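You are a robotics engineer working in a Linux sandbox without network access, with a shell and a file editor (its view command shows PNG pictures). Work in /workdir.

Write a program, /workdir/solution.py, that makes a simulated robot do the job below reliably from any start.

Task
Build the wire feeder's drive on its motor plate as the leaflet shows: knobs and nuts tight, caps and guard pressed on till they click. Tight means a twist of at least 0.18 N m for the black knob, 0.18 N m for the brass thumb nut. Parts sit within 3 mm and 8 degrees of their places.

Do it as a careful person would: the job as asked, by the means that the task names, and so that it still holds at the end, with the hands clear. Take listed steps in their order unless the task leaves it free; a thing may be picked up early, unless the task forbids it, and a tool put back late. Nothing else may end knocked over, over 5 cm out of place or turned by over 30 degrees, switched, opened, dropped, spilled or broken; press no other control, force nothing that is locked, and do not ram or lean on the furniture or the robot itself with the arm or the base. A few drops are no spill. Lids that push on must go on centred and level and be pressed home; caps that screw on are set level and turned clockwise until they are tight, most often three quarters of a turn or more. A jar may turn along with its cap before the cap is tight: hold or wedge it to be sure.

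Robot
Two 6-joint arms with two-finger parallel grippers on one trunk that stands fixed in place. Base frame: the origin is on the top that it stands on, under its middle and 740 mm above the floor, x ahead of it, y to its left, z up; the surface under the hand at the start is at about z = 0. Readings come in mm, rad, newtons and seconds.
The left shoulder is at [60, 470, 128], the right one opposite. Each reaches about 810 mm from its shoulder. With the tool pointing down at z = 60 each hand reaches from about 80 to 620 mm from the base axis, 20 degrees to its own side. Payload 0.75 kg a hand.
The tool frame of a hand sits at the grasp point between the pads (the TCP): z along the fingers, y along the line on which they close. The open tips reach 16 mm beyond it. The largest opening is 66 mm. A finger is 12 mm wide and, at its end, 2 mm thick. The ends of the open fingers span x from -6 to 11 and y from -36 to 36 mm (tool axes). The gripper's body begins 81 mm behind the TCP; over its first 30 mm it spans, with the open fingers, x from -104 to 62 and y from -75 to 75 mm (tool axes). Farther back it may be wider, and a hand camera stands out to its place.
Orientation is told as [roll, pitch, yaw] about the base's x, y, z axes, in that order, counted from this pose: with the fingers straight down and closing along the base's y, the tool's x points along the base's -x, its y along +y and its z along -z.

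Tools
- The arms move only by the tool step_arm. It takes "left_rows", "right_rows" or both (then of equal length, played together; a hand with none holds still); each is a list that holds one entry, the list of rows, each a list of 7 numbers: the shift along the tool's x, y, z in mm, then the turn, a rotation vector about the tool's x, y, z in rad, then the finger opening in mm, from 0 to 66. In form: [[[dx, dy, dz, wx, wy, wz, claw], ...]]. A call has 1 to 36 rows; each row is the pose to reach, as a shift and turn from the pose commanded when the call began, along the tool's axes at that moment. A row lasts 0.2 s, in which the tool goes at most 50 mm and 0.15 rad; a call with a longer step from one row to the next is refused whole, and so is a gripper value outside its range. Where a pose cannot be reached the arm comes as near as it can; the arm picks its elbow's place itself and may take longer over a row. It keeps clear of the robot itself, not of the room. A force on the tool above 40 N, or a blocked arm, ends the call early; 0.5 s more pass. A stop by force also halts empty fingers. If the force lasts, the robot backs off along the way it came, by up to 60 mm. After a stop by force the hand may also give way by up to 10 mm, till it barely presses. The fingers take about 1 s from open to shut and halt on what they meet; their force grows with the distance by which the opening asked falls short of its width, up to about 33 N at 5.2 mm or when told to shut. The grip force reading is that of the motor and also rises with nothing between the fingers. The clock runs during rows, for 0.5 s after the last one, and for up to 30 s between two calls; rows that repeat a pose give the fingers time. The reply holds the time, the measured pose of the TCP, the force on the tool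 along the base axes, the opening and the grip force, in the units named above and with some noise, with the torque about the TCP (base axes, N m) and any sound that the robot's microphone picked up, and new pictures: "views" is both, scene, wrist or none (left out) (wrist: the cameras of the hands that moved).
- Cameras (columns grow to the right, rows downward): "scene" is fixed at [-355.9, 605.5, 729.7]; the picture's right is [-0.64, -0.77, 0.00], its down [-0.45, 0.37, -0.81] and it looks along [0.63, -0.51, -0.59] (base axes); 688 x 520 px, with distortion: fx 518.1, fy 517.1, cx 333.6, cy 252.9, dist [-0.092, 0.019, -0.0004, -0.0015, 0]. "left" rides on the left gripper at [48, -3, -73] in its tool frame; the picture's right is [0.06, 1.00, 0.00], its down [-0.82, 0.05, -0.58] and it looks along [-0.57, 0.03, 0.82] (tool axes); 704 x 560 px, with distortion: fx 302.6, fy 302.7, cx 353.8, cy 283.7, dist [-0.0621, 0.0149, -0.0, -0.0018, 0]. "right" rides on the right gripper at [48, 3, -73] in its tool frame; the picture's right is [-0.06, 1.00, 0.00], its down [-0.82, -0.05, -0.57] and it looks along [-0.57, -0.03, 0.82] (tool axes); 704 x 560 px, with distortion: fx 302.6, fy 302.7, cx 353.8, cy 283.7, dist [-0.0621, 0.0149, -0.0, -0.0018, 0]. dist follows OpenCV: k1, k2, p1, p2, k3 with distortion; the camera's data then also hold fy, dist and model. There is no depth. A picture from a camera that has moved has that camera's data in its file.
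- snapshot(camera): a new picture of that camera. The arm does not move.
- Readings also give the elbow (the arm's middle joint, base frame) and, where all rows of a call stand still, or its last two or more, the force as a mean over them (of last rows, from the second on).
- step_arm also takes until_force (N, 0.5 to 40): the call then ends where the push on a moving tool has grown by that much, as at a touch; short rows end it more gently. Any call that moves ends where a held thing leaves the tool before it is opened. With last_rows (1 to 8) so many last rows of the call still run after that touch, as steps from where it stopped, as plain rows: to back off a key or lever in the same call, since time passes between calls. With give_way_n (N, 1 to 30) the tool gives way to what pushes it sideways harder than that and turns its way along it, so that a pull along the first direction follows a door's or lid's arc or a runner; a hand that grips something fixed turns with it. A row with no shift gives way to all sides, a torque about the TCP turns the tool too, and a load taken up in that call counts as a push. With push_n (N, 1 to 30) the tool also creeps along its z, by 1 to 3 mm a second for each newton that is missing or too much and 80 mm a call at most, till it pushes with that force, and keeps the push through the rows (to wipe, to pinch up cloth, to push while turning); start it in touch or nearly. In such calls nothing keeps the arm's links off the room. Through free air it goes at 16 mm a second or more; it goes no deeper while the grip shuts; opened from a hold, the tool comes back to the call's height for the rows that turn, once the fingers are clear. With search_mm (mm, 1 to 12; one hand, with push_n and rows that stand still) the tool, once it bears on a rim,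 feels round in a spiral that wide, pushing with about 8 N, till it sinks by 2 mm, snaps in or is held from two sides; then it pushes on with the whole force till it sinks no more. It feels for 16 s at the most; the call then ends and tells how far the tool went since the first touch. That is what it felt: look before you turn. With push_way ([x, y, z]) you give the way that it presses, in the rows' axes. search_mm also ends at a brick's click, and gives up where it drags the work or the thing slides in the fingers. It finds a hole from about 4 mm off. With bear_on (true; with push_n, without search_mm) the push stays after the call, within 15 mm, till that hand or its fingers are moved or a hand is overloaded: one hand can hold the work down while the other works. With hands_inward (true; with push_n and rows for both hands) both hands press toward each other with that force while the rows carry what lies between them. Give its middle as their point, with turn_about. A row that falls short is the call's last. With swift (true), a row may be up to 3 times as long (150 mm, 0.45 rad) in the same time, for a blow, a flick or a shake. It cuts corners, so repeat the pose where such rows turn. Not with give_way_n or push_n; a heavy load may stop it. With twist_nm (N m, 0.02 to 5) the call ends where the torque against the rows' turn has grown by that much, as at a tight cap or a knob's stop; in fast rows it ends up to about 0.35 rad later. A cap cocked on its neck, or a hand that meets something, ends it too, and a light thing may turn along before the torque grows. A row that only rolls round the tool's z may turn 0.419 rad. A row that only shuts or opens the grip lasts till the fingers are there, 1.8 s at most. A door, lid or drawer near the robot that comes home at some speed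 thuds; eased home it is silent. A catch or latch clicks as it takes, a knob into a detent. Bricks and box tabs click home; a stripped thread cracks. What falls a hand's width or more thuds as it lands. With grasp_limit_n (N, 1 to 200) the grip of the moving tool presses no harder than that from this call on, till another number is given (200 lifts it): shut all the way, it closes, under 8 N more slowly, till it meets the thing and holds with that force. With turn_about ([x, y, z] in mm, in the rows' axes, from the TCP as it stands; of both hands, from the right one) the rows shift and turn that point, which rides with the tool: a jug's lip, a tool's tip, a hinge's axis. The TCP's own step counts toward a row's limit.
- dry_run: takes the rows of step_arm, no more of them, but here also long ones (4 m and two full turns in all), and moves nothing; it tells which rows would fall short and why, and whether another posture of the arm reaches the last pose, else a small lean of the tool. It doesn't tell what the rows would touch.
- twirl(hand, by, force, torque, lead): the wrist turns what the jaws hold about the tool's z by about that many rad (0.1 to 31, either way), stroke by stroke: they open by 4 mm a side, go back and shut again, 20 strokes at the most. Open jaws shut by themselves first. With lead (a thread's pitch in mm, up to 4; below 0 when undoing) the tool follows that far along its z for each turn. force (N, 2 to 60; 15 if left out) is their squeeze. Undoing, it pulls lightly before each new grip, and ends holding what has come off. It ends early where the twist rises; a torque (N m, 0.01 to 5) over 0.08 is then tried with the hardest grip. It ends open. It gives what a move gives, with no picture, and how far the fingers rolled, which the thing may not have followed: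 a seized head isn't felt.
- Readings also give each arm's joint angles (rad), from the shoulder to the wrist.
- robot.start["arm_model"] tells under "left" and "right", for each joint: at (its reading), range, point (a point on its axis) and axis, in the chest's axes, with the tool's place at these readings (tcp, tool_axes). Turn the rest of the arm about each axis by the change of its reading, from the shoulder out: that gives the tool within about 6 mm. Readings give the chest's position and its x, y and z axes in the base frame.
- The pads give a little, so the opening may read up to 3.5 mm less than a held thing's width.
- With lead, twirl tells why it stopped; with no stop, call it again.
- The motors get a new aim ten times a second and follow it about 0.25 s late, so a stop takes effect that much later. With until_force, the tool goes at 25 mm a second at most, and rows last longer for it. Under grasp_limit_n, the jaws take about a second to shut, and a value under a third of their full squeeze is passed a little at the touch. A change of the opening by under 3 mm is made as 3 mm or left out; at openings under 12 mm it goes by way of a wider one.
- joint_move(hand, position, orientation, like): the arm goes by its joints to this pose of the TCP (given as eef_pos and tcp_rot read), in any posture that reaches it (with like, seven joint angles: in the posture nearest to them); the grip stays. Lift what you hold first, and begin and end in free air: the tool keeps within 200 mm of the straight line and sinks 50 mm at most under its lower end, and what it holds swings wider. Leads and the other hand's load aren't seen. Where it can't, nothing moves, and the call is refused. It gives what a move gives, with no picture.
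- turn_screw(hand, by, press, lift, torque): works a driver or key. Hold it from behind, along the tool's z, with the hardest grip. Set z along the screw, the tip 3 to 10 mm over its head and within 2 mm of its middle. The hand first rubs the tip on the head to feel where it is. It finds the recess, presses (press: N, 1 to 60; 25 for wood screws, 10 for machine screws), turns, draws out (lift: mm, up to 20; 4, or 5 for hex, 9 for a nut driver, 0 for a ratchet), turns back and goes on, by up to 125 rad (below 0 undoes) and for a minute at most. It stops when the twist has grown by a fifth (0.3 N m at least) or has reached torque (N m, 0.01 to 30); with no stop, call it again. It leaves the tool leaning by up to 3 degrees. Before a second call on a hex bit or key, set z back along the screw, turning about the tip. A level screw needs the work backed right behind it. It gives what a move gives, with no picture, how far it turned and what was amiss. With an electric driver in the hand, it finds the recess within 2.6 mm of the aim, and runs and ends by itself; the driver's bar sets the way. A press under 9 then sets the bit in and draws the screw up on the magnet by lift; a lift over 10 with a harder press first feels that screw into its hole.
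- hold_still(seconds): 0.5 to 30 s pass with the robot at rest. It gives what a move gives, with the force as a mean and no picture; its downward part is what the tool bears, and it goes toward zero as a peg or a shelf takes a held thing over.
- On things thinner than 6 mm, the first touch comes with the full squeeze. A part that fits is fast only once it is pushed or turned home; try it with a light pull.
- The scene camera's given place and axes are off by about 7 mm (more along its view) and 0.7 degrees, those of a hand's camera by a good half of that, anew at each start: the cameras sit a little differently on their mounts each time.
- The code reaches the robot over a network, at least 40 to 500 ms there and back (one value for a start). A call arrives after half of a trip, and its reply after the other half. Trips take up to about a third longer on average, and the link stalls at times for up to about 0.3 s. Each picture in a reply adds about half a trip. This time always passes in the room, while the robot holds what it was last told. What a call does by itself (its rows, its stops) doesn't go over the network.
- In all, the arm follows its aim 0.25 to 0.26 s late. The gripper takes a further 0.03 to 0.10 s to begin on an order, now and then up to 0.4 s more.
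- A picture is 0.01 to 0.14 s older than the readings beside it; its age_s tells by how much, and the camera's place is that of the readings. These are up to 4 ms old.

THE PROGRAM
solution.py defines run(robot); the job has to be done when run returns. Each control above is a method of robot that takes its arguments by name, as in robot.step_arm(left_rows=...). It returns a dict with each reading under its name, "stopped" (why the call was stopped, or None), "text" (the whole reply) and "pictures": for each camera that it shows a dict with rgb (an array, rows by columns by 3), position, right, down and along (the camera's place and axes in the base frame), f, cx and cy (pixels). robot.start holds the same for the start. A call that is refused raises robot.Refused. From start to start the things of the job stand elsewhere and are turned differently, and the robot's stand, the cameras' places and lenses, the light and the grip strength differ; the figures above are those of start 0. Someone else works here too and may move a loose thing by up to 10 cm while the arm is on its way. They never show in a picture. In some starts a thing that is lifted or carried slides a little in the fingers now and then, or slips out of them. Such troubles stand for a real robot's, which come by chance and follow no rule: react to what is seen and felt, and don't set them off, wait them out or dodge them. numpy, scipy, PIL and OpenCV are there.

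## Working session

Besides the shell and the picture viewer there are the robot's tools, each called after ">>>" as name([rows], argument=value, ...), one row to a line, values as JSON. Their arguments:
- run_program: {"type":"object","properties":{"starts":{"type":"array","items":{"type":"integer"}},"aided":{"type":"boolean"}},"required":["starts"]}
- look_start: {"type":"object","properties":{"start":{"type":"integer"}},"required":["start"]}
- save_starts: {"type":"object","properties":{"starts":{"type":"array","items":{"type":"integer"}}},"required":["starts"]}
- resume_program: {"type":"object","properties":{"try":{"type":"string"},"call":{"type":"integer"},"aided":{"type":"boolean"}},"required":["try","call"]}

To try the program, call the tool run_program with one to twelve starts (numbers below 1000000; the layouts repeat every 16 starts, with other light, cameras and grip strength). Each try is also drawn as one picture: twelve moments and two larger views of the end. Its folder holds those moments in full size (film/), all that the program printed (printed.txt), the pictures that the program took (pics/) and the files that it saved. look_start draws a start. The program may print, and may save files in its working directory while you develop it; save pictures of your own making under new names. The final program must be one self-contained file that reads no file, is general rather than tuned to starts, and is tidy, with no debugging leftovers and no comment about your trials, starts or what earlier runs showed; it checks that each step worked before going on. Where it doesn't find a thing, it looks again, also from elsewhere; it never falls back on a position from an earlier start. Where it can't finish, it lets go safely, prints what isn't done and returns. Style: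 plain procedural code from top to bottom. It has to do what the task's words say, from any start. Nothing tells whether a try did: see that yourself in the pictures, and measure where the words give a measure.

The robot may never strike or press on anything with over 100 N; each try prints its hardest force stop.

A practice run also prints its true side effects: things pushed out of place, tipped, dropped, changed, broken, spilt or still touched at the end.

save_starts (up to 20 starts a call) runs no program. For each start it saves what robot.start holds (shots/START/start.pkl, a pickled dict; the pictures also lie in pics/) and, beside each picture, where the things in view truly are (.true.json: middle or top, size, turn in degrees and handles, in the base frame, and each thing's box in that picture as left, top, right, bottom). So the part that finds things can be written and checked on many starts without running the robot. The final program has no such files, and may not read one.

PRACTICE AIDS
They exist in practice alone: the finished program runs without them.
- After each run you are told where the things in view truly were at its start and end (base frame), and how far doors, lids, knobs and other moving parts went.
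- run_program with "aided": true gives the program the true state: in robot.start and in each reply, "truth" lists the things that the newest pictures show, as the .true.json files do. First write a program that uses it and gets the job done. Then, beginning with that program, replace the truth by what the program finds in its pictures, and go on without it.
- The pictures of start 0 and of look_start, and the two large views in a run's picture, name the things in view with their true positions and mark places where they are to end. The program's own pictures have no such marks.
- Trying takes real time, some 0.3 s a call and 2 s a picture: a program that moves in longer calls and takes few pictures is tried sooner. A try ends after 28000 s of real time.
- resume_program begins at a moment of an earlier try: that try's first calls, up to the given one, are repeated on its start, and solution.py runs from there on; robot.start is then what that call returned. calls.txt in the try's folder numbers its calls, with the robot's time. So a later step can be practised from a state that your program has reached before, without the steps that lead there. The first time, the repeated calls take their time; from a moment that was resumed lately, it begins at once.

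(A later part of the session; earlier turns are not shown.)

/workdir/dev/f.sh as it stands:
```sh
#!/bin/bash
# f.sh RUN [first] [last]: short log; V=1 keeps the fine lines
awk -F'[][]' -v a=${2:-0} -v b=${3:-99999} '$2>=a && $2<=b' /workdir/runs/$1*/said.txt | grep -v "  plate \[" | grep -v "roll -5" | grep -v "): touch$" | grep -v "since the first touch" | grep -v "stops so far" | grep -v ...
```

>>> run_program(starts=[100,101,102,103,104,105,106,107,108,109,110,111])

```text
start 100: the program ran to its end; ended at 1939 s after 689 calls; force stops 0; side effects: none; picture: runs/035_start100/film.png
truly, at the start (base frame, mm): brass pinion middle [231.0, 380.0, 10.0], turned 95.0 degrees; blue inlet guide middle [56.0, 162.0, 14.0], turned -178.0 degrees; black middle guide middle [459.0, -104.0, 14.0], turned 153.0 degrees; brass outlet guide middle [454.0, 77.0, 14.0], turned 132.0 degrees; white gear middle [520.0, 352.0, 11.0], turned -119.0 degrees; yellow drive roll middle [465.0, 219.0, 6.0], turned -139.0 degrees; green pressure arm middle [293.0, 279.0, 16.0], turned 145.0 degrees; silver pressure roll middle [385.0, 366.0, 6.0], turned 96.0 degrees; white gear middle [57.0, -105.0, 11.0], turned -113.0 degrees; yellow drive roll middle [505.0, -295.0, 6.0], turned 105.0 degrees; green pressure arm middle [150.0, -275.0, 16.0], turned 42.0 degrees; silver pressure roll middle [443.0, -400.0, 6.0], turned -22.0 degrees; black knob middle [288.0, 193.0, 14.0], turned 70.0 degrees; red cap middle [227.0, 156.0, 7.0], turned -112.0 degrees; brass thumb nut middle [105.0, 216.0, 9.0], turned -82.0 degrees; black knob middle [487.0, -222.0, 14.0], turned -39.0 degrees
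truly, at the end (base frame, mm): brass pinion middle [237.0, 0.0, 60.0], turned 25.0 degrees; blue inlet guide middle [275.0, 71.0, 64.0], turned -90.0 degrees; black middle guide middle [275.0, 0.0, 64.0], turned -90.0 degrees; brass outlet guide middle [275.0, -71.0, 64.0], turned 90.0 degrees; white gear middle [257.0, 32.0, 61.0], turned -171.0 degrees; yellow drive roll middle [257.0, 33.0, 66.0], turned 160.0 degrees; green pressure arm middle [301.0, 52.0, 66.0], turned -109.0 degrees; silver pressure roll middle [294.0, 32.0, 66.0], turned -45.0 degrees; white gear middle [257.0, -32.0, 61.0], turned -124.0 degrees; yellow drive roll middle [257.0, -31.0, 66.0], turned 173.0 degrees; green pressure arm middle [302.0, -52.0, 66.0], turned 109.0 degrees; silver pressure roll middle [294.0, -32.0, 66.0], turned 126.0 degrees; black knob middle [256.0, 32.0, 86.0], turned 12.0 degrees; red cap middle [294.0, 32.0, 80.0], turned -80.0 degrees; brass thumb nut middle [309.0, 74.0, 83.0], turned -80.0 degrees; black knob middle [256.0, -32.0, 86.0], turned 18.0 degrees
The drive is built.
cpu 151 | [312]   slid? [0.4, -0.0, -0.4, 0.9, 8.3, 0.0] 0.76 SLID; [314] not inserted; [316]   slid? [-0.0, 0.0, -0.5, -0.2, -9.6, -0.1] 0.84 SLID; [321] search black knob [141.69  -0.8   10.  ]; [457]   searched -0.32; [518]   searched -1.24

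start 101: the program ran to its end; ended at 2218 s after 755 calls; force stops 0; side effects: none; picture: runs/035_start101/film.png
truly, at the start (base frame, mm): brass pinion middle [297.0, 55.0, 10.0], turned 81.0 degrees; blue inlet guide middle [367.0, 325.0, 14.0], turned 133.0 degrees; black middle guide middle [160.0, -336.0, 14.0], turned -136.0 degrees; brass outlet guide middle [121.0, -22.0, 14.0], turned -98.0 degrees; white gear middle [326.0, 226.0, 11.0], turned 178.0 degrees; yellow drive roll middle [230.0, 236.0, 6.0], turned -54.0 degrees; green pressure arm middle [51.0, 161.0, 16.0], turned -85.0 degrees; silver pressure roll middle [365.0, 159.0, 6.0], turned 142.0 degrees; white gear middle [480.0, -192.0, 11.0], turned 153.0 degrees; yellow drive roll middle [353.0, -487.0, 6.0], turned 107.0 degrees; green pressure arm middle [255.0, -552.0, 16.0], turned -114.0 degrees; silver pressure roll middle [142.0, -253.0, 6.0], turned -83.0 degrees; black knob middle [477.0, 48.0, 14.0], turned 16.0 degrees; red cap middle [357.0, 87.0, 7.0], turned -61.0 degrees; brass thumb nut middle [588.0, 190.0, 9.0], turned 127.0 degrees; black knob middle [386.0, -37.0, 14.0], turned -13.0 degrees
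truly, at the end (base frame, mm): brass pinion middle [238.0, -100.0, 60.0], turned 111.0 degrees; blue inlet guide middle [275.0, -29.0, 64.0], turned -90.0 degrees; black middle guide middle [275.0, -100.0, 64.0], turned -90.0 degrees; brass outlet guide middle [275.0, -171.0, 64.0], turned 90.0 degrees; white gear middle [257.0, -132.0, 61.0], turned 129.0 degrees; yellow drive roll middle [257.0, -132.0, 66.0], turned -75.0 degrees; green pressure arm middle [301.0, -47.0, 66.0], turned -110.0 degrees; silver pressure roll middle [294.0, -132.0, 66.0], turned -167.0 degrees; white gear middle [257.0, -68.0, 61.0], turned -178.0 degrees; yellow drive roll middle [257.0, -68.0, 66.0], turned -165.0 degrees; green pressure arm middle [301.0, -152.0, 66.0], turned 110.0 degrees; silver pressure roll middle [294.0, -68.0, 66.0], turned 47.0 degrees; black knob middle [256.0, -132.0, 86.0], turned -51.0 degrees; red cap middle [294.0, -68.0, 80.0], turned -138.0 degrees; brass thumb nut middle [309.0, -174.0, 83.0], turned 23.0 degrees; black knob middle [256.0, -68.0, 86.0], turned 6.0 degrees
The drive is built.
cpu 214 | [399] search brass thumb nut [ 411.22 -196.44   10.  ]; [425]   searched -0.65; [486] LOST brass thumb nut [190.44  38.82 115.77]; [486] search brass thumb nut [190.44  38.82  10.  ]; [503] not inserted; [510] search brass thumb nut [141.16 -99.49  10.  ]; [530]   searched -0.87

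start 102: the program ran to its end; ended at 1795 s after 690 calls; force stops 0; side effects: none; picture: runs/035_start102/film.png
truly, at the start (base frame, mm): brass pinion middle [361.0, 199.0, 10.0], turned -115.0 degrees; blue inlet guide middle [477.0, 221.0, 14.0], turned 11.0 degrees; black middle guide middle [143.0, -148.0, 14.0], turned -131.0 degrees; brass outlet guide middle [523.0, -168.0, 14.0], turned -79.0 degrees; white gear middle [483.0, 335.0, 11.0], turned -115.0 degrees; yellow drive roll middle [171.0, -60.0, 6.0], turned 143.0 degrees; green pressure arm middle [454.0, 155.0, 16.0], turned -157.0 degrees; silver pressure roll middle [386.0, 363.0, 6.0], turned -31.0 degrees; white gear middle [218.0, -361.0, 11.0], turned 132.0 degrees; yellow drive roll middle [459.0, -171.0, 6.0], turned -113.0 degrees; green pressure arm middle [544.0, -253.0, 16.0], turned -83.0 degrees; silver pressure roll middle [351.0, -134.0, 6.0], turned 77.0 degrees; black knob middle [317.0, 356.0, 14.0], turned 141.0 degrees; red cap middle [317.0, 423.0, 7.0], turned -93.0 degrees; brass thumb nut middle [99.0, 349.0, 9.0], turned 97.0 degrees; black knob middle [66.0, -222.0, 14.0], turned -143.0 degrees
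truly, at the end (base frame, mm): brass pinion middle [237.0, 100.0, 60.0], turned 154.0 degrees; blue inlet guide middle [275.0, 171.0, 64.0], turned -90.0 degrees; black middle guide middle [275.0, 100.0, 64.0], turned -90.0 degrees; brass outlet guide middle [275.0, 29.0, 64.0], turned 90.0 degrees; white gear middle [257.0, 132.0, 61.0], turned -156.0 degrees; yellow drive roll middle [257.0, 132.0, 66.0], turned 133.0 degrees; green pressure arm middle [302.0, 152.0, 66.0], turned -110.0 degrees; silver pressure roll middle [294.0, 131.0, 66.0], turned -171.0 degrees; white gear middle [256.0, 68.0, 61.0], turned -148.0 degrees; yellow drive roll middle [256.0, 68.0, 66.0], turned -65.0 degrees; green pressure arm middle [302.0, 48.0, 66.0], turned 109.0 degrees; silver pressure roll middle [294.0, 68.0, 66.0], turned -14.0 degrees; black knob middle [256.0, 132.0, 86.0], turned 117.0 degrees; red cap middle [294.0, 132.0, 80.0], turned -111.0 degrees; brass thumb nut middle [309.0, 174.0, 83.0], turned 16.0 degrees; black knob middle [256.0, 68.0, 86.0], turned -167.0 degrees
The drive is built.
cpu 173 |

start 103: the program ran to its end; ended at 1812 s after 682 calls; force stops 0; side effects: none; picture: runs/035_start103/film.png
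truly, at the start (base frame, mm): brass pinion middle [180.0, 294.0, 10.0], turned 16.0 degrees; blue inlet guide middle [388.0, 181.0, 14.0], turned 170.0 degrees; black middle guide middle [224.0, -145.0, 14.0], turned 105.0 degrees; brass outlet guide middle [267.0, -306.0, 14.0], turned 104.0 degrees; white gear middle [475.0, 17.0, 11.0], turned 89.0 degrees; yellow drive roll middle [320.0, 283.0, 6.0], turned -66.0 degrees; green pressure arm middle [437.0, 100.0, 16.0], turned -98.0 degrees; silver pressure roll middle [471.0, 174.0, 6.0], turned 67.0 degrees; white gear middle [114.0, -343.0, 11.0], turned -135.0 degrees; yellow drive roll middle [390.0, -369.0, 6.0], turned -94.0 degrees; green pressure arm middle [471.0, -297.0, 16.0], turned -53.0 degrees; silver pressure roll middle [405.0, -80.0, 6.0], turned 148.0 degrees; black knob middle [166.0, 158.0, 14.0], turned 138.0 degrees; red cap middle [510.0, -122.0, 7.0], turned 103.0 degrees; brass thumb nut middle [370.0, 54.0, 9.0], turned 168.0 degrees; black knob middle [98.0, -140.0, 14.0], turned -153.0 degrees
truly, at the end (base frame, mm): brass pinion middle [237.0, 0.0, 60.0], turned -34.0 degrees; blue inlet guide middle [275.0, 71.0, 64.0], turned -90.0 degrees; black middle guide middle [275.0, 0.0, 64.0], turned 90.0 degrees; brass outlet guide middle [275.0, -71.0, 64.0], turned 90.0 degrees; white gear middle [256.0, 32.0, 61.0], turned 76.0 degrees; yellow drive roll middle [257.0, 31.0, 66.0], turned -125.0 degrees; green pressure arm middle [301.0, 52.0, 66.0], turned -110.0 degrees; silver pressure roll middle [294.0, 31.0, 66.0], turned -62.0 degrees; white gear middle [256.0, -32.0, 61.0], turned -96.0 degrees; yellow drive roll middle [257.0, -32.0, 66.0], turned -25.0 degrees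; green pressure arm middle [302.0, -52.0, 66.0], turned 109.0 degrees; silver pressure roll middle [294.0, -32.0, 66.0], turned -102.0 degrees; black knob middle [256.0, 32.0, 86.0], turned 134.0 degrees; red cap middle [294.0, 32.0, 80.0], turned -12.0 degrees; brass thumb nut middle [309.0, 74.0, 83.0], turned -128.0 degrees; black knob middle [256.0, -32.0, 86.0], turned -174.0 degrees
The drive is built.
cpu 141 | [246]   slid? [0.7, 0.1, 5.1, 0.0, 0.0, 0.0] 0.81 SLID; [506]   searched -0.0

start 104: the program ran to its end; ended at 1923 s after 726 calls; force stops 0; side effects: none; picture: runs/035_start104/film.png
truly, at the start (base frame, mm): brass pinion middle [415.0, 358.0, 10.0], turned 76.0 degrees; blue inlet guide middle [492.0, 313.0, 14.0], turned -129.0 degrees; black middle guide middle [458.0, -39.0, 14.0], turned 46.0 degrees; brass outlet guide middle [574.0, -185.0, 14.0], turned 161.0 degrees; white gear middle [397.0, 250.0, 11.0], turned 123.0 degrees; yellow drive roll middle [250.0, 252.0, 6.0], turned 74.0 degrees; green pressure arm middle [348.0, 334.0, 16.0], turned -33.0 degrees; silver pressure roll middle [99.0, 352.0, 6.0], turned -27.0 degrees; white gear middle [131.0, -301.0, 11.0], turned 75.0 degrees; yellow drive roll middle [147.0, 3.0, 6.0], turned -31.0 degrees; green pressure arm middle [296.0, -128.0, 16.0], turned -93.0 degrees; silver pressure roll middle [368.0, 13.0, 6.0], turned 46.0 degrees; black knob middle [272.0, 375.0, 14.0], turned -172.0 degrees; red cap middle [441.0, 177.0, 7.0], turned 48.0 degrees; brass thumb nut middle [326.0, 224.0, 9.0], turned 125.0 degrees; black knob middle [218.0, -208.0, 14.0], turned -179.0 degrees
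truly, at the end (base frame, mm): brass pinion middle [238.0, 100.0, 60.0], turned -3.0 degrees; blue inlet guide middle [275.0, 171.0, 64.0], turned -90.0 degrees; black middle guide middle [275.0, 100.0, 64.0], turned 90.0 degrees; brass outlet guide middle [275.0, 29.0, 64.0], turned 91.0 degrees; white gear middle [256.0, 132.0, 61.0], turned 104.0 degrees; yellow drive roll middle [256.0, 132.0, 66.0], turned 34.0 degrees; green pressure arm middle [302.0, 152.0, 66.0], turned -109.0 degrees; silver pressure roll middle [295.0, 69.0, 66.0], turned 123.0 degrees; white gear middle [256.0, 68.0, 61.0], turned 126.0 degrees; yellow drive roll middle [257.0, 67.0, 66.0], turned -42.0 degrees; green pressure arm middle [302.0, 48.0, 66.0], turned 109.0 degrees; silver pressure roll middle [294.0, 132.0, 66.0], turned 55.0 degrees; black knob middle [256.0, 132.0, 86.0], turned 164.0 degrees; red cap middle [295.0, 132.0, 80.0], turned 57.0 degrees; brass thumb nut middle [309.0, 174.0, 83.0], turned 156.0 degrees; black knob middle [256.0, 68.0, 86.0], turned -155.0 degrees
The drive is built.
cpu 163 | [424]   searched -0.71

start 105: the program ran to its end; ended at 1964 s after 680 calls; force stops 0; side effects: none; picture: runs/035_start105/film.png
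truly, at the start (base frame, mm): brass pinion middle [206.0, 281.0, 10.0], turned 69.0 degrees; blue inlet guide middle [40.0, 75.0, 14.0], turned 177.0 degrees; black middle guide middle [331.0, -520.0, 14.0], turned 6.0 degrees; brass outlet guide middle [203.0, -309.0, 14.0], turned 119.0 degrees; white gear middle [389.0, 346.0, 11.0], turned 99.0 degrees; yellow drive roll middle [365.0, 9.0, 6.0], turned 56.0 degrees; green pressure arm middle [347.0, 90.0, 16.0], turned -61.0 degrees; silver pressure roll middle [436.0, -49.0, 6.0], turned 31.0 degrees; white gear middle [135.0, -144.0, 11.0], turned 72.0 degrees; yellow drive roll middle [214.0, -453.0, 6.0], turned -154.0 degrees; green pressure arm middle [465.0, -137.0, 16.0], turned 35.0 degrees; silver pressure roll middle [319.0, -379.0, 6.0], turned -63.0 degrees; black knob middle [510.0, 194.0, 14.0], turned -180.0 degrees; red cap middle [198.0, 125.0, 7.0], turned 112.0 degrees; brass thumb nut middle [237.0, 210.0, 9.0], turned -115.0 degrees; black knob middle [405.0, -206.0, 14.0], turned -12.0 degrees
truly, at the end (base frame, mm): brass pinion middle [237.0, -100.0, 60.0], turned 58.0 degrees; blue inlet guide middle [275.0, -29.0, 64.0], turned -90.0 degrees; black middle guide middle [275.0, -100.0, 64.0], turned 90.0 degrees; brass outlet guide middle [275.0, -171.0, 64.0], turned 90.0 degrees; white gear middle [257.0, -132.0, 61.0], turned 18.0 degrees; yellow drive roll middle [257.0, -68.0, 66.0], turned 146.0 degrees; green pressure arm middle [302.0, -48.0, 66.0], turned -109.0 degrees; silver pressure roll middle [294.0, -68.0, 66.0], turned -179.0 degrees; white gear middle [257.0, -68.0, 61.0], turned 62.0 degrees; yellow drive roll middle [257.0, -132.0, 66.0], turned -35.0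 degrees; green pressure arm middle [302.0, -152.0, 66.0], turned 109.0 degrees; silver pressure roll middle [295.0, -132.0, 66.0], turned 78.0 degrees; black knob middle [256.0, -132.0, 86.0], turned 108.0 degrees; red cap middle [295.0, -132.0, 80.0], turned 62.0 degrees; brass thumb nut middle [309.0, -26.0, 83.0], turned 178.0 degrees; black knob middle [256.0, -68.0, 86.0], turned 35.0 degrees
The drive is built.
cpu 170 | [87]   slid? [4.3, 0.0, -1.0, -0.5, -0.7, 0.0] 0.35 SLID; [409] not inserted; [416] search brass thumb nut [140.87  -0.89  10.  ]; [440]   searched -0.45

start 106: the program ran to its end; ended at 1699 s after 669 calls; force stops 0; side effects: none; picture: runs/035_start106/film.png
truly, at the start (base frame, mm): brass pinion middle [274.0, 281.0, 10.0], turned 34.0 degrees; blue inlet guide middle [382.0, 256.0, 14.0], turned -51.0 degrees; black middle guide middle [212.0, -173.0, 14.0], turned -177.0 degrees; brass outlet guide middle [332.0, -63.0, 14.0], turned -82.0 degrees; white gear middle [331.0, 355.0, 11.0], turned -21.0 degrees; yellow drive roll middle [390.0, 511.0, 6.0], turned 63.0 degrees; green pressure arm middle [75.0, 97.0, 16.0], turned 62.0 degrees; silver pressure roll middle [428.0, 162.0, 6.0], turned 21.0 degrees; white gear middle [143.0, -68.0, 11.0], turned 96.0 degrees; yellow drive roll middle [487.0, 69.0, 6.0], turned 35.0 degrees; green pressure arm middle [474.0, -210.0, 16.0], turned 90.0 degrees; black knob middle [321.0, 422.0, 14.0], turned 121.0 degrees; red cap middle [398.0, 418.0, 7.0], turned -124.0 degrees; brass thumb nut middle [210.0, 309.0, 9.0], turned 175.0 degrees; black knob middle [263.0, -89.0, 14.0], turned 15.0 degrees; red cap middle [440.0, -59.0, 7.0], turned 60.0 degrees
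truly, at the end (base frame, mm): brass pinion middle [238.0, 100.0, 60.0], turned -26.0 degrees; blue inlet guide middle [275.0, 171.0, 64.0], turned -90.0 degrees; black middle guide middle [275.0, 100.0, 64.0], turned 90.0 degrees; brass outlet guide middle [275.0, 29.0, 64.0], turned 90.0 degrees; white gear middle [256.0, 132.0, 61.0], turned -62.0 degrees; yellow drive roll middle [257.0, 132.0, 66.0], turned -37.0 degrees; green pressure arm middle [302.0, 152.0, 66.0], turned -109.0 degrees; silver pressure roll middle [294.0, 131.0, 66.0], turned -100.0 degrees; white gear middle [256.0, 68.0, 61.0], turned 115.0 degrees; yellow drive roll middle [257.0, 68.0, 66.0], turned -6.0 degrees; green pressure arm middle [302.0, 47.0, 66.0], turned 109.0 degrees; silver pressure roll middle [294.0, 68.0, 66.0], turned 6.0 degrees; black knob middle [256.0, 132.0, 86.0], turned 79.0 degrees; red cap middle [295.0, 132.0, 80.0], turned -144.0 degrees; brass thumb nut middle [309.0, 174.0, 83.0], turned 158.0 degrees; black knob middle [256.0, 68.0, 86.0], turned 32.0 degrees
The drive is built.
cpu 155 | [451]   searched -1.72; [455]   slid? [2.7, 0.1, -2.2, -0.1, -0.2, -0.0] 0.64 SLID

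start 107: the program ran to its end; ended at 1787 s after 702 calls; force stops 0; side effects: none; picture: runs/035_start107/film.png
truly, at the start (base frame, mm): brass pinion middle [277.0, 297.0, 10.0], turned -17.0 degrees; blue inlet guide middle [306.0, 524.0, 14.0], turned 127.0 degrees; brass outlet guide middle [441.0, -262.0, 14.0], turned 81.0 degrees; white gear middle [213.0, 440.0, 11.0], turned 53.0 degrees; yellow drive roll middle [445.0, 117.0, 6.0], turned 144.0 degrees; green pressure arm middle [492.0, 391.0, 16.0], turned -11.0 degrees; silver pressure roll middle [436.0, 181.0, 6.0], turned -75.0 degrees; white gear middle [385.0, 7.0, 11.0], turned -166.0 degrees; yellow drive roll middle [361.0, -234.0, 6.0], turned -63.0 degrees; green pressure arm middle [259.0, -107.0, 16.0], turned 113.0 degrees; silver pressure roll middle [192.0, -71.0, 6.0], turned 3.0 degrees; black knob middle [360.0, 310.0, 14.0], turned -180.0 degrees; red cap middle [353.0, 461.0, 7.0], turned 2.0 degrees; brass thumb nut middle [136.0, 218.0, 9.0], turned 31.0 degrees; black knob middle [98.0, -150.0, 14.0], turned -103.0 degrees; red cap middle [486.0, 253.0, 7.0], turned 62.0 degrees
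truly, at the end (base frame, mm): brass pinion middle [238.0, 100.0, 60.0], turned -82.0 degrees; blue inlet guide middle [275.0, 171.0, 64.0], turned -90.0 degrees; black middle guide middle [275.0, 100.0, 64.0], turned 90.0 degrees; brass outlet guide middle [275.0, 29.0, 64.0], turned 90.0 degrees; white gear middle [257.0, 132.0, 61.0], turned 11.0 degrees; yellow drive roll middle [257.0, 132.0, 66.0], turned 87.0 degrees; green pressure arm middle [302.0, 152.0, 66.0], turned -109.0 degrees; silver pressure roll middle [294.0, 131.0, 66.0], turned 165.0 degrees; white gear middle [257.0, 68.0, 61.0], turned -175.0 degrees; yellow drive roll middle [257.0, 67.0, 66.0], turned -34.0 degrees; green pressure arm middle [302.0, 48.0, 66.0], turned 109.0 degrees; silver pressure roll middle [295.0, 68.0, 66.0], turned -119.0 degrees; black knob middle [256.0, 132.0, 86.0], turned 162.0 degrees; red cap middle [295.0, 131.0, 80.0], turned -19.0 degrees; brass thumb nut middle [309.0, 174.0, 83.0], turned 41.0 degrees; black knob middle [256.0, 68.0, 86.0], turned -88.0 degrees
The drive is built.
cpu 203 | [101]   searched 2.26; [105]   slid? [-0.6, 0.1, 4.5, 0.4, -0.7, -0.0] 0.4 SLID; [206] not inserted; [206] LOST yellow drive roll [446.63 111.25 117.79]; [206] search yellow drive roll [446.63 111.25  10.  ]; [619] LOST orange gear guard [ 249.14 -108.01  117.34]; [619] search orange gear guard [ 249.14 -108.01   10.  ]; [642] LOST orange gear guard [ 268.64 -151.87  115.24]; [642] search orange gear guard [ 268.64 -151.87   10.  ]

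start 108: the program ran to its end; ended at 1674 s after 662 calls; force stops 0; side effects: none; picture: runs/035_start108/film.png
truly, at the start (base frame, mm): brass pinion middle [373.0, 122.0, 10.0], turned -159.0 degrees; blue inlet guide middle [441.0, 109.0, 14.0], turned 63.0 degrees; black middle guide middle [133.0, -214.0, 14.0], turned -117.0 degrees; brass outlet guide middle [270.0, -451.0, 14.0], turned 78.0 degrees; white gear middle [175.0, 357.0, 11.0], turned -75.0 degrees; yellow drive roll middle [304.0, 108.0, 6.0], turned 146.0 degrees; green pressure arm middle [368.0, 230.0, 16.0], turned 98.0 degrees; silver pressure roll middle [61.0, 114.0, 6.0], turned 107.0 degrees; white gear middle [336.0, -214.0, 11.0], turned 73.0 degrees; yellow drive roll middle [311.0, -334.0, 6.0], turned 24.0 degrees; green pressure arm middle [411.0, -24.0, 16.0], turned 123.0 degrees; silver pressure roll middle [219.0, -355.0, 6.0], turned 114.0 degrees; black knob middle [196.0, 234.0, 14.0], turned -178.0 degrees; red cap middle [436.0, 388.0, 7.0], turned 128.0 degrees; brass thumb nut middle [369.0, 41.0, 9.0], turned -79.0 degrees; black knob middle [199.0, -278.0, 14.0], turned -86.0 degrees
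truly, at the end (base frame, mm): brass pinion middle [187.0, -50.0, 60.0], turned 153.0 degrees; blue inlet guide middle [225.0, 21.0, 64.0], turned -90.0 degrees; black middle guide middle [225.0, -50.0, 64.0], turned -91.0 degrees; brass outlet guide middle [225.0, -121.0, 64.0], turned 90.0 degrees; white gear middle [206.0, -18.0, 61.0], turned -104.0 degrees; yellow drive roll middle [206.0, -17.0, 66.0], turned 116.0 degrees; green pressure arm middle [251.0, 2.0, 66.0], turned -109.0 degrees; silver pressure roll middle [244.0, -19.0, 66.0], turned 37.0 degrees; white gear middle [207.0, -82.0, 61.0], turned 103.0 degrees; yellow drive roll middle [207.0, -82.0, 66.0], turned 77.0 degrees; green pressure arm middle [251.0, -102.0, 66.0], turned 109.0 degrees; silver pressure roll middle [244.0, -82.0, 66.0], turned -123.0 degrees; black knob middle [206.0, -18.0, 86.0], turned 144.0 degrees; red cap middle [244.0, -18.0, 80.0], turned 119.0 degrees; brass thumb nut middle [259.0, 24.0, 83.0], turned -132.0 degrees; black knob middle [206.0, -82.0, 86.0], turned -73.0 degrees
The drive is built.
cpu 153 | [157]   slid? [0.5, 0.2, 3.1, -1.0, 0.6, 0.1] 0.68 SLID; [213] not inserted; [213] LOST yellow drive roll [ 315.52 -328.59  131.01]; [213] search yellow drive roll [ 315.52 -328.59   10.  ]; [476]   searched 0.15; [562]   searched 1.34

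start 109: the program ran to its end; ended at 1796 s after 670 calls; force stops 0; side effects: none; picture: runs/035_start109/film.png
truly, at the start (base frame, mm): brass pinion middle [241.0, 102.0, 10.0], turned -159.0 degrees; blue inlet guide middle [316.0, 359.0, 14.0], turned 19.0 degrees; black middle guide middle [290.0, -151.0, 14.0], turned -173.0 degrees; brass outlet guide middle [238.0, -516.0, 14.0], turned -162.0 degrees; white gear middle [79.0, 107.0, 11.0], turned 49.0 degrees; yellow drive roll middle [354.0, 136.0, 6.0], turned 68.0 degrees; green pressure arm middle [145.0, 326.0, 16.0], turned 27.0 degrees; silver pressure roll middle [195.0, 192.0, 6.0], turned 84.0 degrees; white gear middle [367.0, -4.0, 11.0], turned -125.0 degrees; yellow drive roll middle [78.0, -339.0, 6.0], turned -146.0 degrees; green pressure arm middle [451.0, -431.0, 16.0], turned 111.0 degrees; silver pressure roll middle [176.0, -304.0, 6.0], turned 101.0 degrees; black knob middle [291.0, 185.0, 14.0], turned -108.0 degrees; red cap middle [0.0, 255.0, 7.0], turned -17.0 degrees; brass thumb nut middle [254.0, 329.0, 9.0], turned -61.0 degrees; black knob middle [205.0, -436.0, 14.0], turned -158.0 degrees
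truly, at the end (base frame, mm): brass pinion middle [137.0, -50.0, 60.0], turned 157.0 degrees; blue inlet guide middle [175.0, 21.0, 64.0], turned -90.0 degrees; black middle guide middle [175.0, -50.0, 64.0], turned -90.0 degrees; brass outlet guide middle [175.0, -121.0, 64.0], turned 90.0 degrees; white gear middle [156.0, -18.0, 61.0], turned 60.0 degrees; yellow drive roll middle [156.0, -18.0, 66.0], turned 27.0 degrees; green pressure arm middle [201.0, 2.0, 66.0], turned -110.0 degrees; silver pressure roll middle [194.0, -19.0, 66.0], turned -1.0 degrees; white gear middle [156.0, -82.0, 61.0], turned -102.0 degrees; yellow drive roll middle [157.0, -82.0, 66.0], turned 153.0 degrees; green pressure arm middle [201.0, -102.0, 66.0], turned 109.0 degrees; silver pressure roll middle [194.0, -81.0, 66.0], turned -149.0 degrees; black knob middle [156.0, -18.0, 86.0], turned -164.0 degrees; red cap middle [194.0, -18.0, 80.0], turned 22.0 degrees; brass thumb nut middle [209.0, 24.0, 83.0], turned -107.0 degrees; black knob middle [156.0, -82.0, 86.0], turned -118.0 degrees
The drive is built.
cpu 193 | [114]   searched -0.98; [477] not inserted; [477] LOST silver pressure roll [194.74 186.61 148.44]; [480] search silver pressure roll [194.74 186.61  10.  ]; [547]   slid? [6.1, 0.5, -7.7, 0.1, 10.8, -0.0] 0.59 SLID; [549]   slid? [7.4, -0.2, -7.9, -0.2, -24.4, -0.0] 0.63 SLID; [549] not inserted; [551]   slid? [-12.2, -0.4, -5.5, -0.5, 27.9, 0.0] 0.37 SLID; [556] search red cap [358.02  -1.3   10.  ]; [606]   slid? [0.8, -0.1, 4.5, 0.1, -0.5, -0.0] 0.82 SLID

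start 110: the program ran to its end; ended at 1760 s after 664 calls; force stops 0; side effects: none; picture: runs/035_start110/film.png
truly, at the start (base frame, mm): brass pinion middle [383.0, 219.0, 10.0], turned -63.0 degrees; blue inlet guide middle [461.0, 470.0, 14.0], turned 16.0 degrees; black middle guide middle [485.0, 88.0, 14.0], turned -81.0 degrees; brass outlet guide middle [231.0, -79.0, 14.0], turned -139.0 degrees; white gear middle [443.0, 206.0, 11.0], turned 6.0 degrees; yellow drive roll middle [349.0, 286.0, 6.0], turned 57.0 degrees; green pressure arm middle [238.0, 418.0, 16.0], turned 160.0 degrees; silver pressure roll middle [339.0, 377.0, 6.0], turned 4.0 degrees; white gear middle [96.0, -70.0, 11.0], turned 145.0 degrees; yellow drive roll middle [319.0, -114.0, 6.0], turned 16.0 degrees; green pressure arm middle [486.0, -164.0, 16.0], turned 12.0 degrees; silver pressure roll middle [329.0, -347.0, 6.0], turned -145.0 degrees; black knob middle [134.0, 269.0, 14.0], turned 31.0 degrees; red cap middle [360.0, 490.0, 7.0], turned -27.0 degrees; brass thumb nut middle [255.0, 317.0, 9.0], turned -149.0 degrees; black knob middle [118.0, -205.0, 14.0], turned -71.0 degrees
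truly, at the end (base frame, mm): blue inlet guide middle [275.0, 171.0, 64.0], turned -90.0 degrees; black middle guide middle [275.0, 100.0, 64.0], turned -90.0 degrees; brass outlet guide middle [275.0, 29.0, 64.0], turned 89.0 degrees; white gear middle [256.0, 132.0, 61.0], turned -16.0 degrees; yellow drive roll middle [257.0, 133.0, 66.0], turned 6.0 degrees; green pressure arm middle [301.0, 152.0, 66.0], turned -110.0 degrees; silver pressure roll middle [294.0, 132.0, 66.0], turned -136.0 degrees; white gear middle [256.0, 68.0, 61.0], turned 163.0 degrees; yellow drive roll middle [256.0, 69.0, 66.0], turned 34.0 degrees; green pressure arm middle [302.0, 48.0, 66.0], turned 109.0 degrees; silver pressure roll middle [295.0, 68.0, 66.0], turned 153.0 degrees; black knob middle [256.0, 132.0, 86.0], turned 46.0 degrees; red cap middle [294.0, 132.0, 80.0], turned -57.0 degrees; brass thumb nut middle [309.0, 174.0, 83.0], turned 169.0 degrees; black knob middle [256.0, 68.0, 86.0], turned -66.0 degrees; red cap middle [295.0, 68.0, 80.0], turned 75.0 degrees
The drive is built.
cpu 149 | [384]   searched -0.47; [441]   searched 2.64

start 111: the program ran to its end; ended at 1829 s after 709 calls; force stops 0; side effects: none; picture: runs/035_start111/film.png
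truly, at the start (base frame, mm): brass pinion middle [367.0, 163.0, 10.0], turned 12.0 degrees; blue inlet guide middle [96.0, 158.0, 14.0], turned 124.0 degrees; black middle guide middle [323.0, -381.0, 14.0], turned 80.0 degrees; brass outlet guide middle [78.0, -321.0, 14.0], turned -178.0 degrees; white gear middle [75.0, -119.0, 11.0], turned 11.0 degrees; yellow drive roll middle [90.0, -54.0, 6.0], turned 11.0 degrees; green pressure arm middle [407.0, -142.0, 16.0], turned 125.0 degrees; silver pressure roll middle [392.0, 63.0, 6.0], turned 65.0 degrees; white gear middle [448.0, -429.0, 11.0], turned 131.0 degrees; yellow drive roll middle [286.0, -282.0, 6.0], turned 140.0 degrees; green pressure arm middle [341.0, -306.0, 16.0], turned 94.0 degrees; silver pressure roll middle [181.0, -457.0, 6.0], turned -59.0 degrees; black knob middle [277.0, 64.0, 14.0], turned 126.0 degrees; red cap middle [267.0, 166.0, 7.0], turned -52.0 degrees; brass thumb nut middle [168.0, 286.0, 9.0], turned -138.0 degrees; black knob middle [334.0, -176.0, 14.0], turned 16.0 degrees
truly, at the end (base frame, mm): brass pinion middle [187.0, -100.0, 60.0], turned -6.0 degrees; blue inlet guide middle [225.0, -29.0, 64.0], turned -90.0 degrees; black middle guide middle [225.0, -100.0, 64.0], turned 90.0 degrees; brass outlet guide middle [225.0, -171.0, 64.0], turned 90.0 degrees; white gear middle [206.0, -68.0, 61.0], turned -8.0 degrees; yellow drive roll middle [206.0, -68.0, 66.0], turned -11.0 degrees; green pressure arm middle [251.0, -47.0, 66.0], turned -110.0 degrees; silver pressure roll middle [244.0, -68.0, 66.0], turned 163.0 degrees; white gear middle [207.0, -132.0, 61.0], turned -170.0 degrees; yellow drive roll middle [207.0, -132.0, 66.0], turned -171.0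 degrees; green pressure arm middle [251.0, -152.0, 66.0], turned 110.0 degrees; silver pressure roll middle [244.0, -132.0, 66.0], turned -167.0 degrees; black knob middle [206.0, -68.0, 86.0], turned 92.0 degrees; red cap middle [244.0, -131.0, 80.0], turned -132.0 degrees; brass thumb nut middle [259.0, -26.0, 83.0], turned 103.0 degrees; black knob middle [206.0, -132.0, 86.0], turned 8.0 degrees
The drive is built.
cpu 211 | [492] search silver pressure roll [388.  52.  10.]; [559]   slid? [-1.9, -0.0, 0.7, -0.5, -19.1, -0.2] 0.78 SLID; [566] search silver pressure roll [  79.64 -158.99   10.  ]
```

```bash
cd /workdir; ls runs/035_start101 runs/035_start101/film; cat dev/g.sh; cd dev; for s in 101 105; do echo == $s; W=150 ./f.sh 035_start$s 380 540 | grep -v relax; done
```

```text
runs/035_start101:
calls.txt
film
film.png
log.pkl
pics
printed.txt
said.txt
solution.py

runs/035_start101/film:
00_0s.png
01_51s.png
02_110s.png
03_185s.png
04_318s.png
05_491s.png
06_758s.png
07_942s.png
08_1174s.png
09_1457s.png
10_1808s.png
11_2218s.png
#!/bin/bash
# g.sh RUN [first] [last]: only the unusual lines
/workdir/dev/f.sh "$@" | grep -Ev "direct|True True|\] pick |shift (left|right)|put_down|torque grew|heard: snap|\] press|felt|jumped|look_at"
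== 101
[392] mounted? green pressure arm True True
[392] direct right 0.9 0.5
[394] pick brass thumb nut right [411.2 -196.4 10.8] [[410.7, -196.7 , 9.5], 0.9]
[399] search brass thumb nut [411.2 -196.4 10. ]
[412] stray brass thumb nut [358.5 -264.4 9.5] [1, 0.7, 1.6, 1, 0.7, 1.6, 175, 0.3, 1.2]
[412] direct right 0.8 0.5
[414] pick brass thumb nut right [358.5 -264.4 9.5] [[359.2, -264.2, 9.2 ], 0.8]
[425] searched -0.6
[428] felt [-0.6 -1.0 9.1] [-0.1, -1.2, -1.5]
[453] STOP right hand: the torque grew by the amount asked
[464] mounted? brass thumb nut True True
[478] shift left
[481] pick brass thumb nut left [589.4 188.0 8.9] [[586.6, 189.0, 8.8], 0.9]
[486] STOP left hand: the held thing left the tool
[486] LOST brass thumb nut [190.4 38.8 115.7]
[486] search brass thumb nut [190.4 38.8 10. ]
[493] stray brass thumb nut [216.7 67. 11.1] [2, 0.7, 1.6, 2, 0.7, 1.6, 2, 0.7, 1.6]
[493] direct right 0.7 0.5
[496] pick brass thumb nut right [216.7 67. 11.1] [[218.8, 67.7 , 11.0], 0.8]
[503] not inserted
[505] put_down right [140. -100. 0. 0. 0. 0.] 0.0 0.0
[510] search brass thumb nut [141.1 -99.4 10. ]
[516] stray brass thumb nut [141.4 -100.1 9.9] [1, 0.7, 1.6, 1, 0.7, 1.6, 1, 0.7, 1.6]
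[516] direct right 1.0 0.5
[518] pick brass thumb nut right [141.4 -100.1 9.9] [[141.3 , -99.5, 10.9], 1.0]
[530] searched -0.8
[533] felt [-1.1 -0.0 9.4] [-0.4, -1.8, -1.2]
== 105
[382] mounted? green pressure arm True True
[382] direct right 0.7 0.4
[385] pick green pressure arm right [464.4 -133.5 13.5] [[463.9, -134.6, 15.9], 0.5]
[399] mounted? green pressure arm True True
[399] direct left 0.6 0.4
[402] pick brass thumb nut left [236.1 212.5 9.0] [[235.8, 210.0, 8.2], 0.7]
[409] not inserted
[411] put_down left [140. 0. 0. 0. 0. -0.5] 0.0 0.0
[416] search brass thumb nut [140.8 -0.8 10. ]
[423] stray brass thumb nut [139.8 2.5 11.0] [0, 0.7, 1.6, 0, 0.7, 1.6, 0, 0.7, 1.6]
[423] direct right 0.9 0.4
[427] pick brass thumb nut right [139.8 2.5 11.0] [[139.5, 2.7, 10.6], 0.9]
[440] searched -0.4
[443] felt [-1.1 -0.9 9.3] [-1.7, 0.3, 1.7]
[471] STOP right hand: the torque grew by the amount asked
[486] mounted? brass thumb nut True True
[500] direct right 0.9 0.4
[502] pick brass thumb nut right [311.5 -286.4 9.1] [[312.3, -285.5, 8.1], 1.0]
[535] STOP right hand: the torque grew by the amount asked
```

```bash
cd /workdir/dev; V=1 W=150 ./f.sh 035_start101 496 504 | grep -v relax;  V=1 W=150 ./f.sh 035_start105 402 410 | grep -v relax; echo; V=1 W=150 ./f.sh 035_start109 540 580 | grep -v relax; echo; for s in 100 101 102 103 104 105 106 107 108 109 110 111; do echo -n "$s: "; grep -E "mounted\? .*(False)" ../runs/035_start$s/said.txt | tr '\n' ' '; grep -E "roll 0\.(07|14)" ../runs/035_start$s/said.txt | grep -oE "M[0-9.-]+" | awk '{v=substr($1,2); if (v>=0.3) printf "%s ", v}'; echo; done
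```

```text
[496] pick brass thumb nut right [216.7 67. 11.1] [[218.8, 67.7 , 11.0], 0.8]
[499] at grip [-0.2 -0.5 -1.7] 0.5
[500] width 25.9 25.4
[503] held [0.3, -0.0, -0.6, -0.0, -0.8, -0.0] 0.5 0.5
[503] offset [-0.5 -1.6 21.7 1.1 -0.9 -0.1]
[503] not inserted
[402] pick brass thumb nut left [236.1 212.5 9.0] [[235.8, 210.0, 8.2], 0.7]
[405] at grip [-0.2 -0.6 -1.5] 0.7
[406] width 26.4 25.4
[409] held [0.5, -0.0, -1.0, 0.0, -1.4, 0.0] 0.6 0.7
[409] offset [0.3 2.0 22.4 -1.1 -0.7 -0.0]
[409] not inserted

[540] at grip [0.2 -0.1 -0.9] 0.7
[541] width 18.5 18
[544] held [0.0, 0.0, -0.2, 0.0, -0.6, 0.0] 0.7 0.7
[544] offset [-0.3 2.3 15.8 -0.8 -0.2 -0.3]
[545] lined [0.4 0.2 14.4]
[546] down [0.3 -0.3 1.3] [-0.4, 1.5, 3.0]
[547] held [0.1, -0.0, 0.2, -0.0, 0.1, -0.0] 0.4 0.7
[547] slid? [6.1, 0.5, -7.7, 0.1, 10.8, -0.0] 0.5 SLID
[547] offset [2.3 6.0 9.2 10.0 -3.4 -0.1]
[549] held [-0.3, 0.0, -0.2, 0.0, 0.0, 0.0] 0.3 0.7
[549] slid? [7.4, -0.2, -7.9, -0.2, -24.4, -0.0] 0.6 SLID
[549] offset [3.3 13.7 31.8 -13.2 5.5 -0.1 ]
[549] not inserted
[551] held [0.1, 0.0, 0.0, 0.0, -0.1, 0.0] 0.0 0.7
[551] slid? [-12.2, -0.4, -5.5, -0.5, 27.9, 0.0] 0.3 SLID
[551] put_down left [362.5 -3.0 5.0 -0.6 -0.1 1.0] 0.6 0.3
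[553] down [-2. -1.2 9.3] [0.6, -1.1, 2.9]
[556] search red cap [358.0 -1.3 10. ]
[563] stray red cap [371.2 -21.2 7.1] [1, 0.9, 1.6, 0, 0.9, 1.6, 179, 0.6, 1.3]
[563] direct right 0.7 0.4
[565] pick red cap right [371.2 -21.2 7.1] [[372.1, -20.7, 6.9], 1.2]
[568] at grip [0.6 0.0 0.7] 0.7
[569] width 18.5 18
[572] held [-0.2, 0.0, 0.0, -0.0, -0.5, 0.0] 0.8 0.7
[572] offset [0.3 -0.2 16.6 0.4 -0.8 0.3]
[572] lined [-0. -0.4 16.6]
[573] down [0.2 -0.2 0.7] [-0.1, 0.3, 1.8]
[574] held [0.1, -0.0, -0.2, 0.0, 0.1, -0.0] 0.8 0.7
[574] offset [0.3 -0.0 0.8 0.5 -0.6 0.4]
[575] TEXT ['heard: snap']
[575] press [197.0 -18.6 89.8] [-3.7, -11.6, 22.5] snap

100: 0.400 0.360 0.340 0.320 
101: 0.300 0.320 0.330 0.340 
102: 0.320 0.300 0.330 0.370 
103: 0.360 0.360 0.310 0.380 
104: 0.360 0.320 0.320 0.320 
105: 0.310 0.370 0.340 0.410 
106: 0.350 0.360 0.310 0.350 
107: 0.370 0.310 0.310 0.350 
108: 0.390 0.420 0.380 0.360 
109: 0.340 0.340 0.300 0.340 
110: 0.360 0.350 0.360 0.360 
111: 0.320 0.580 0.330 0.350 
```

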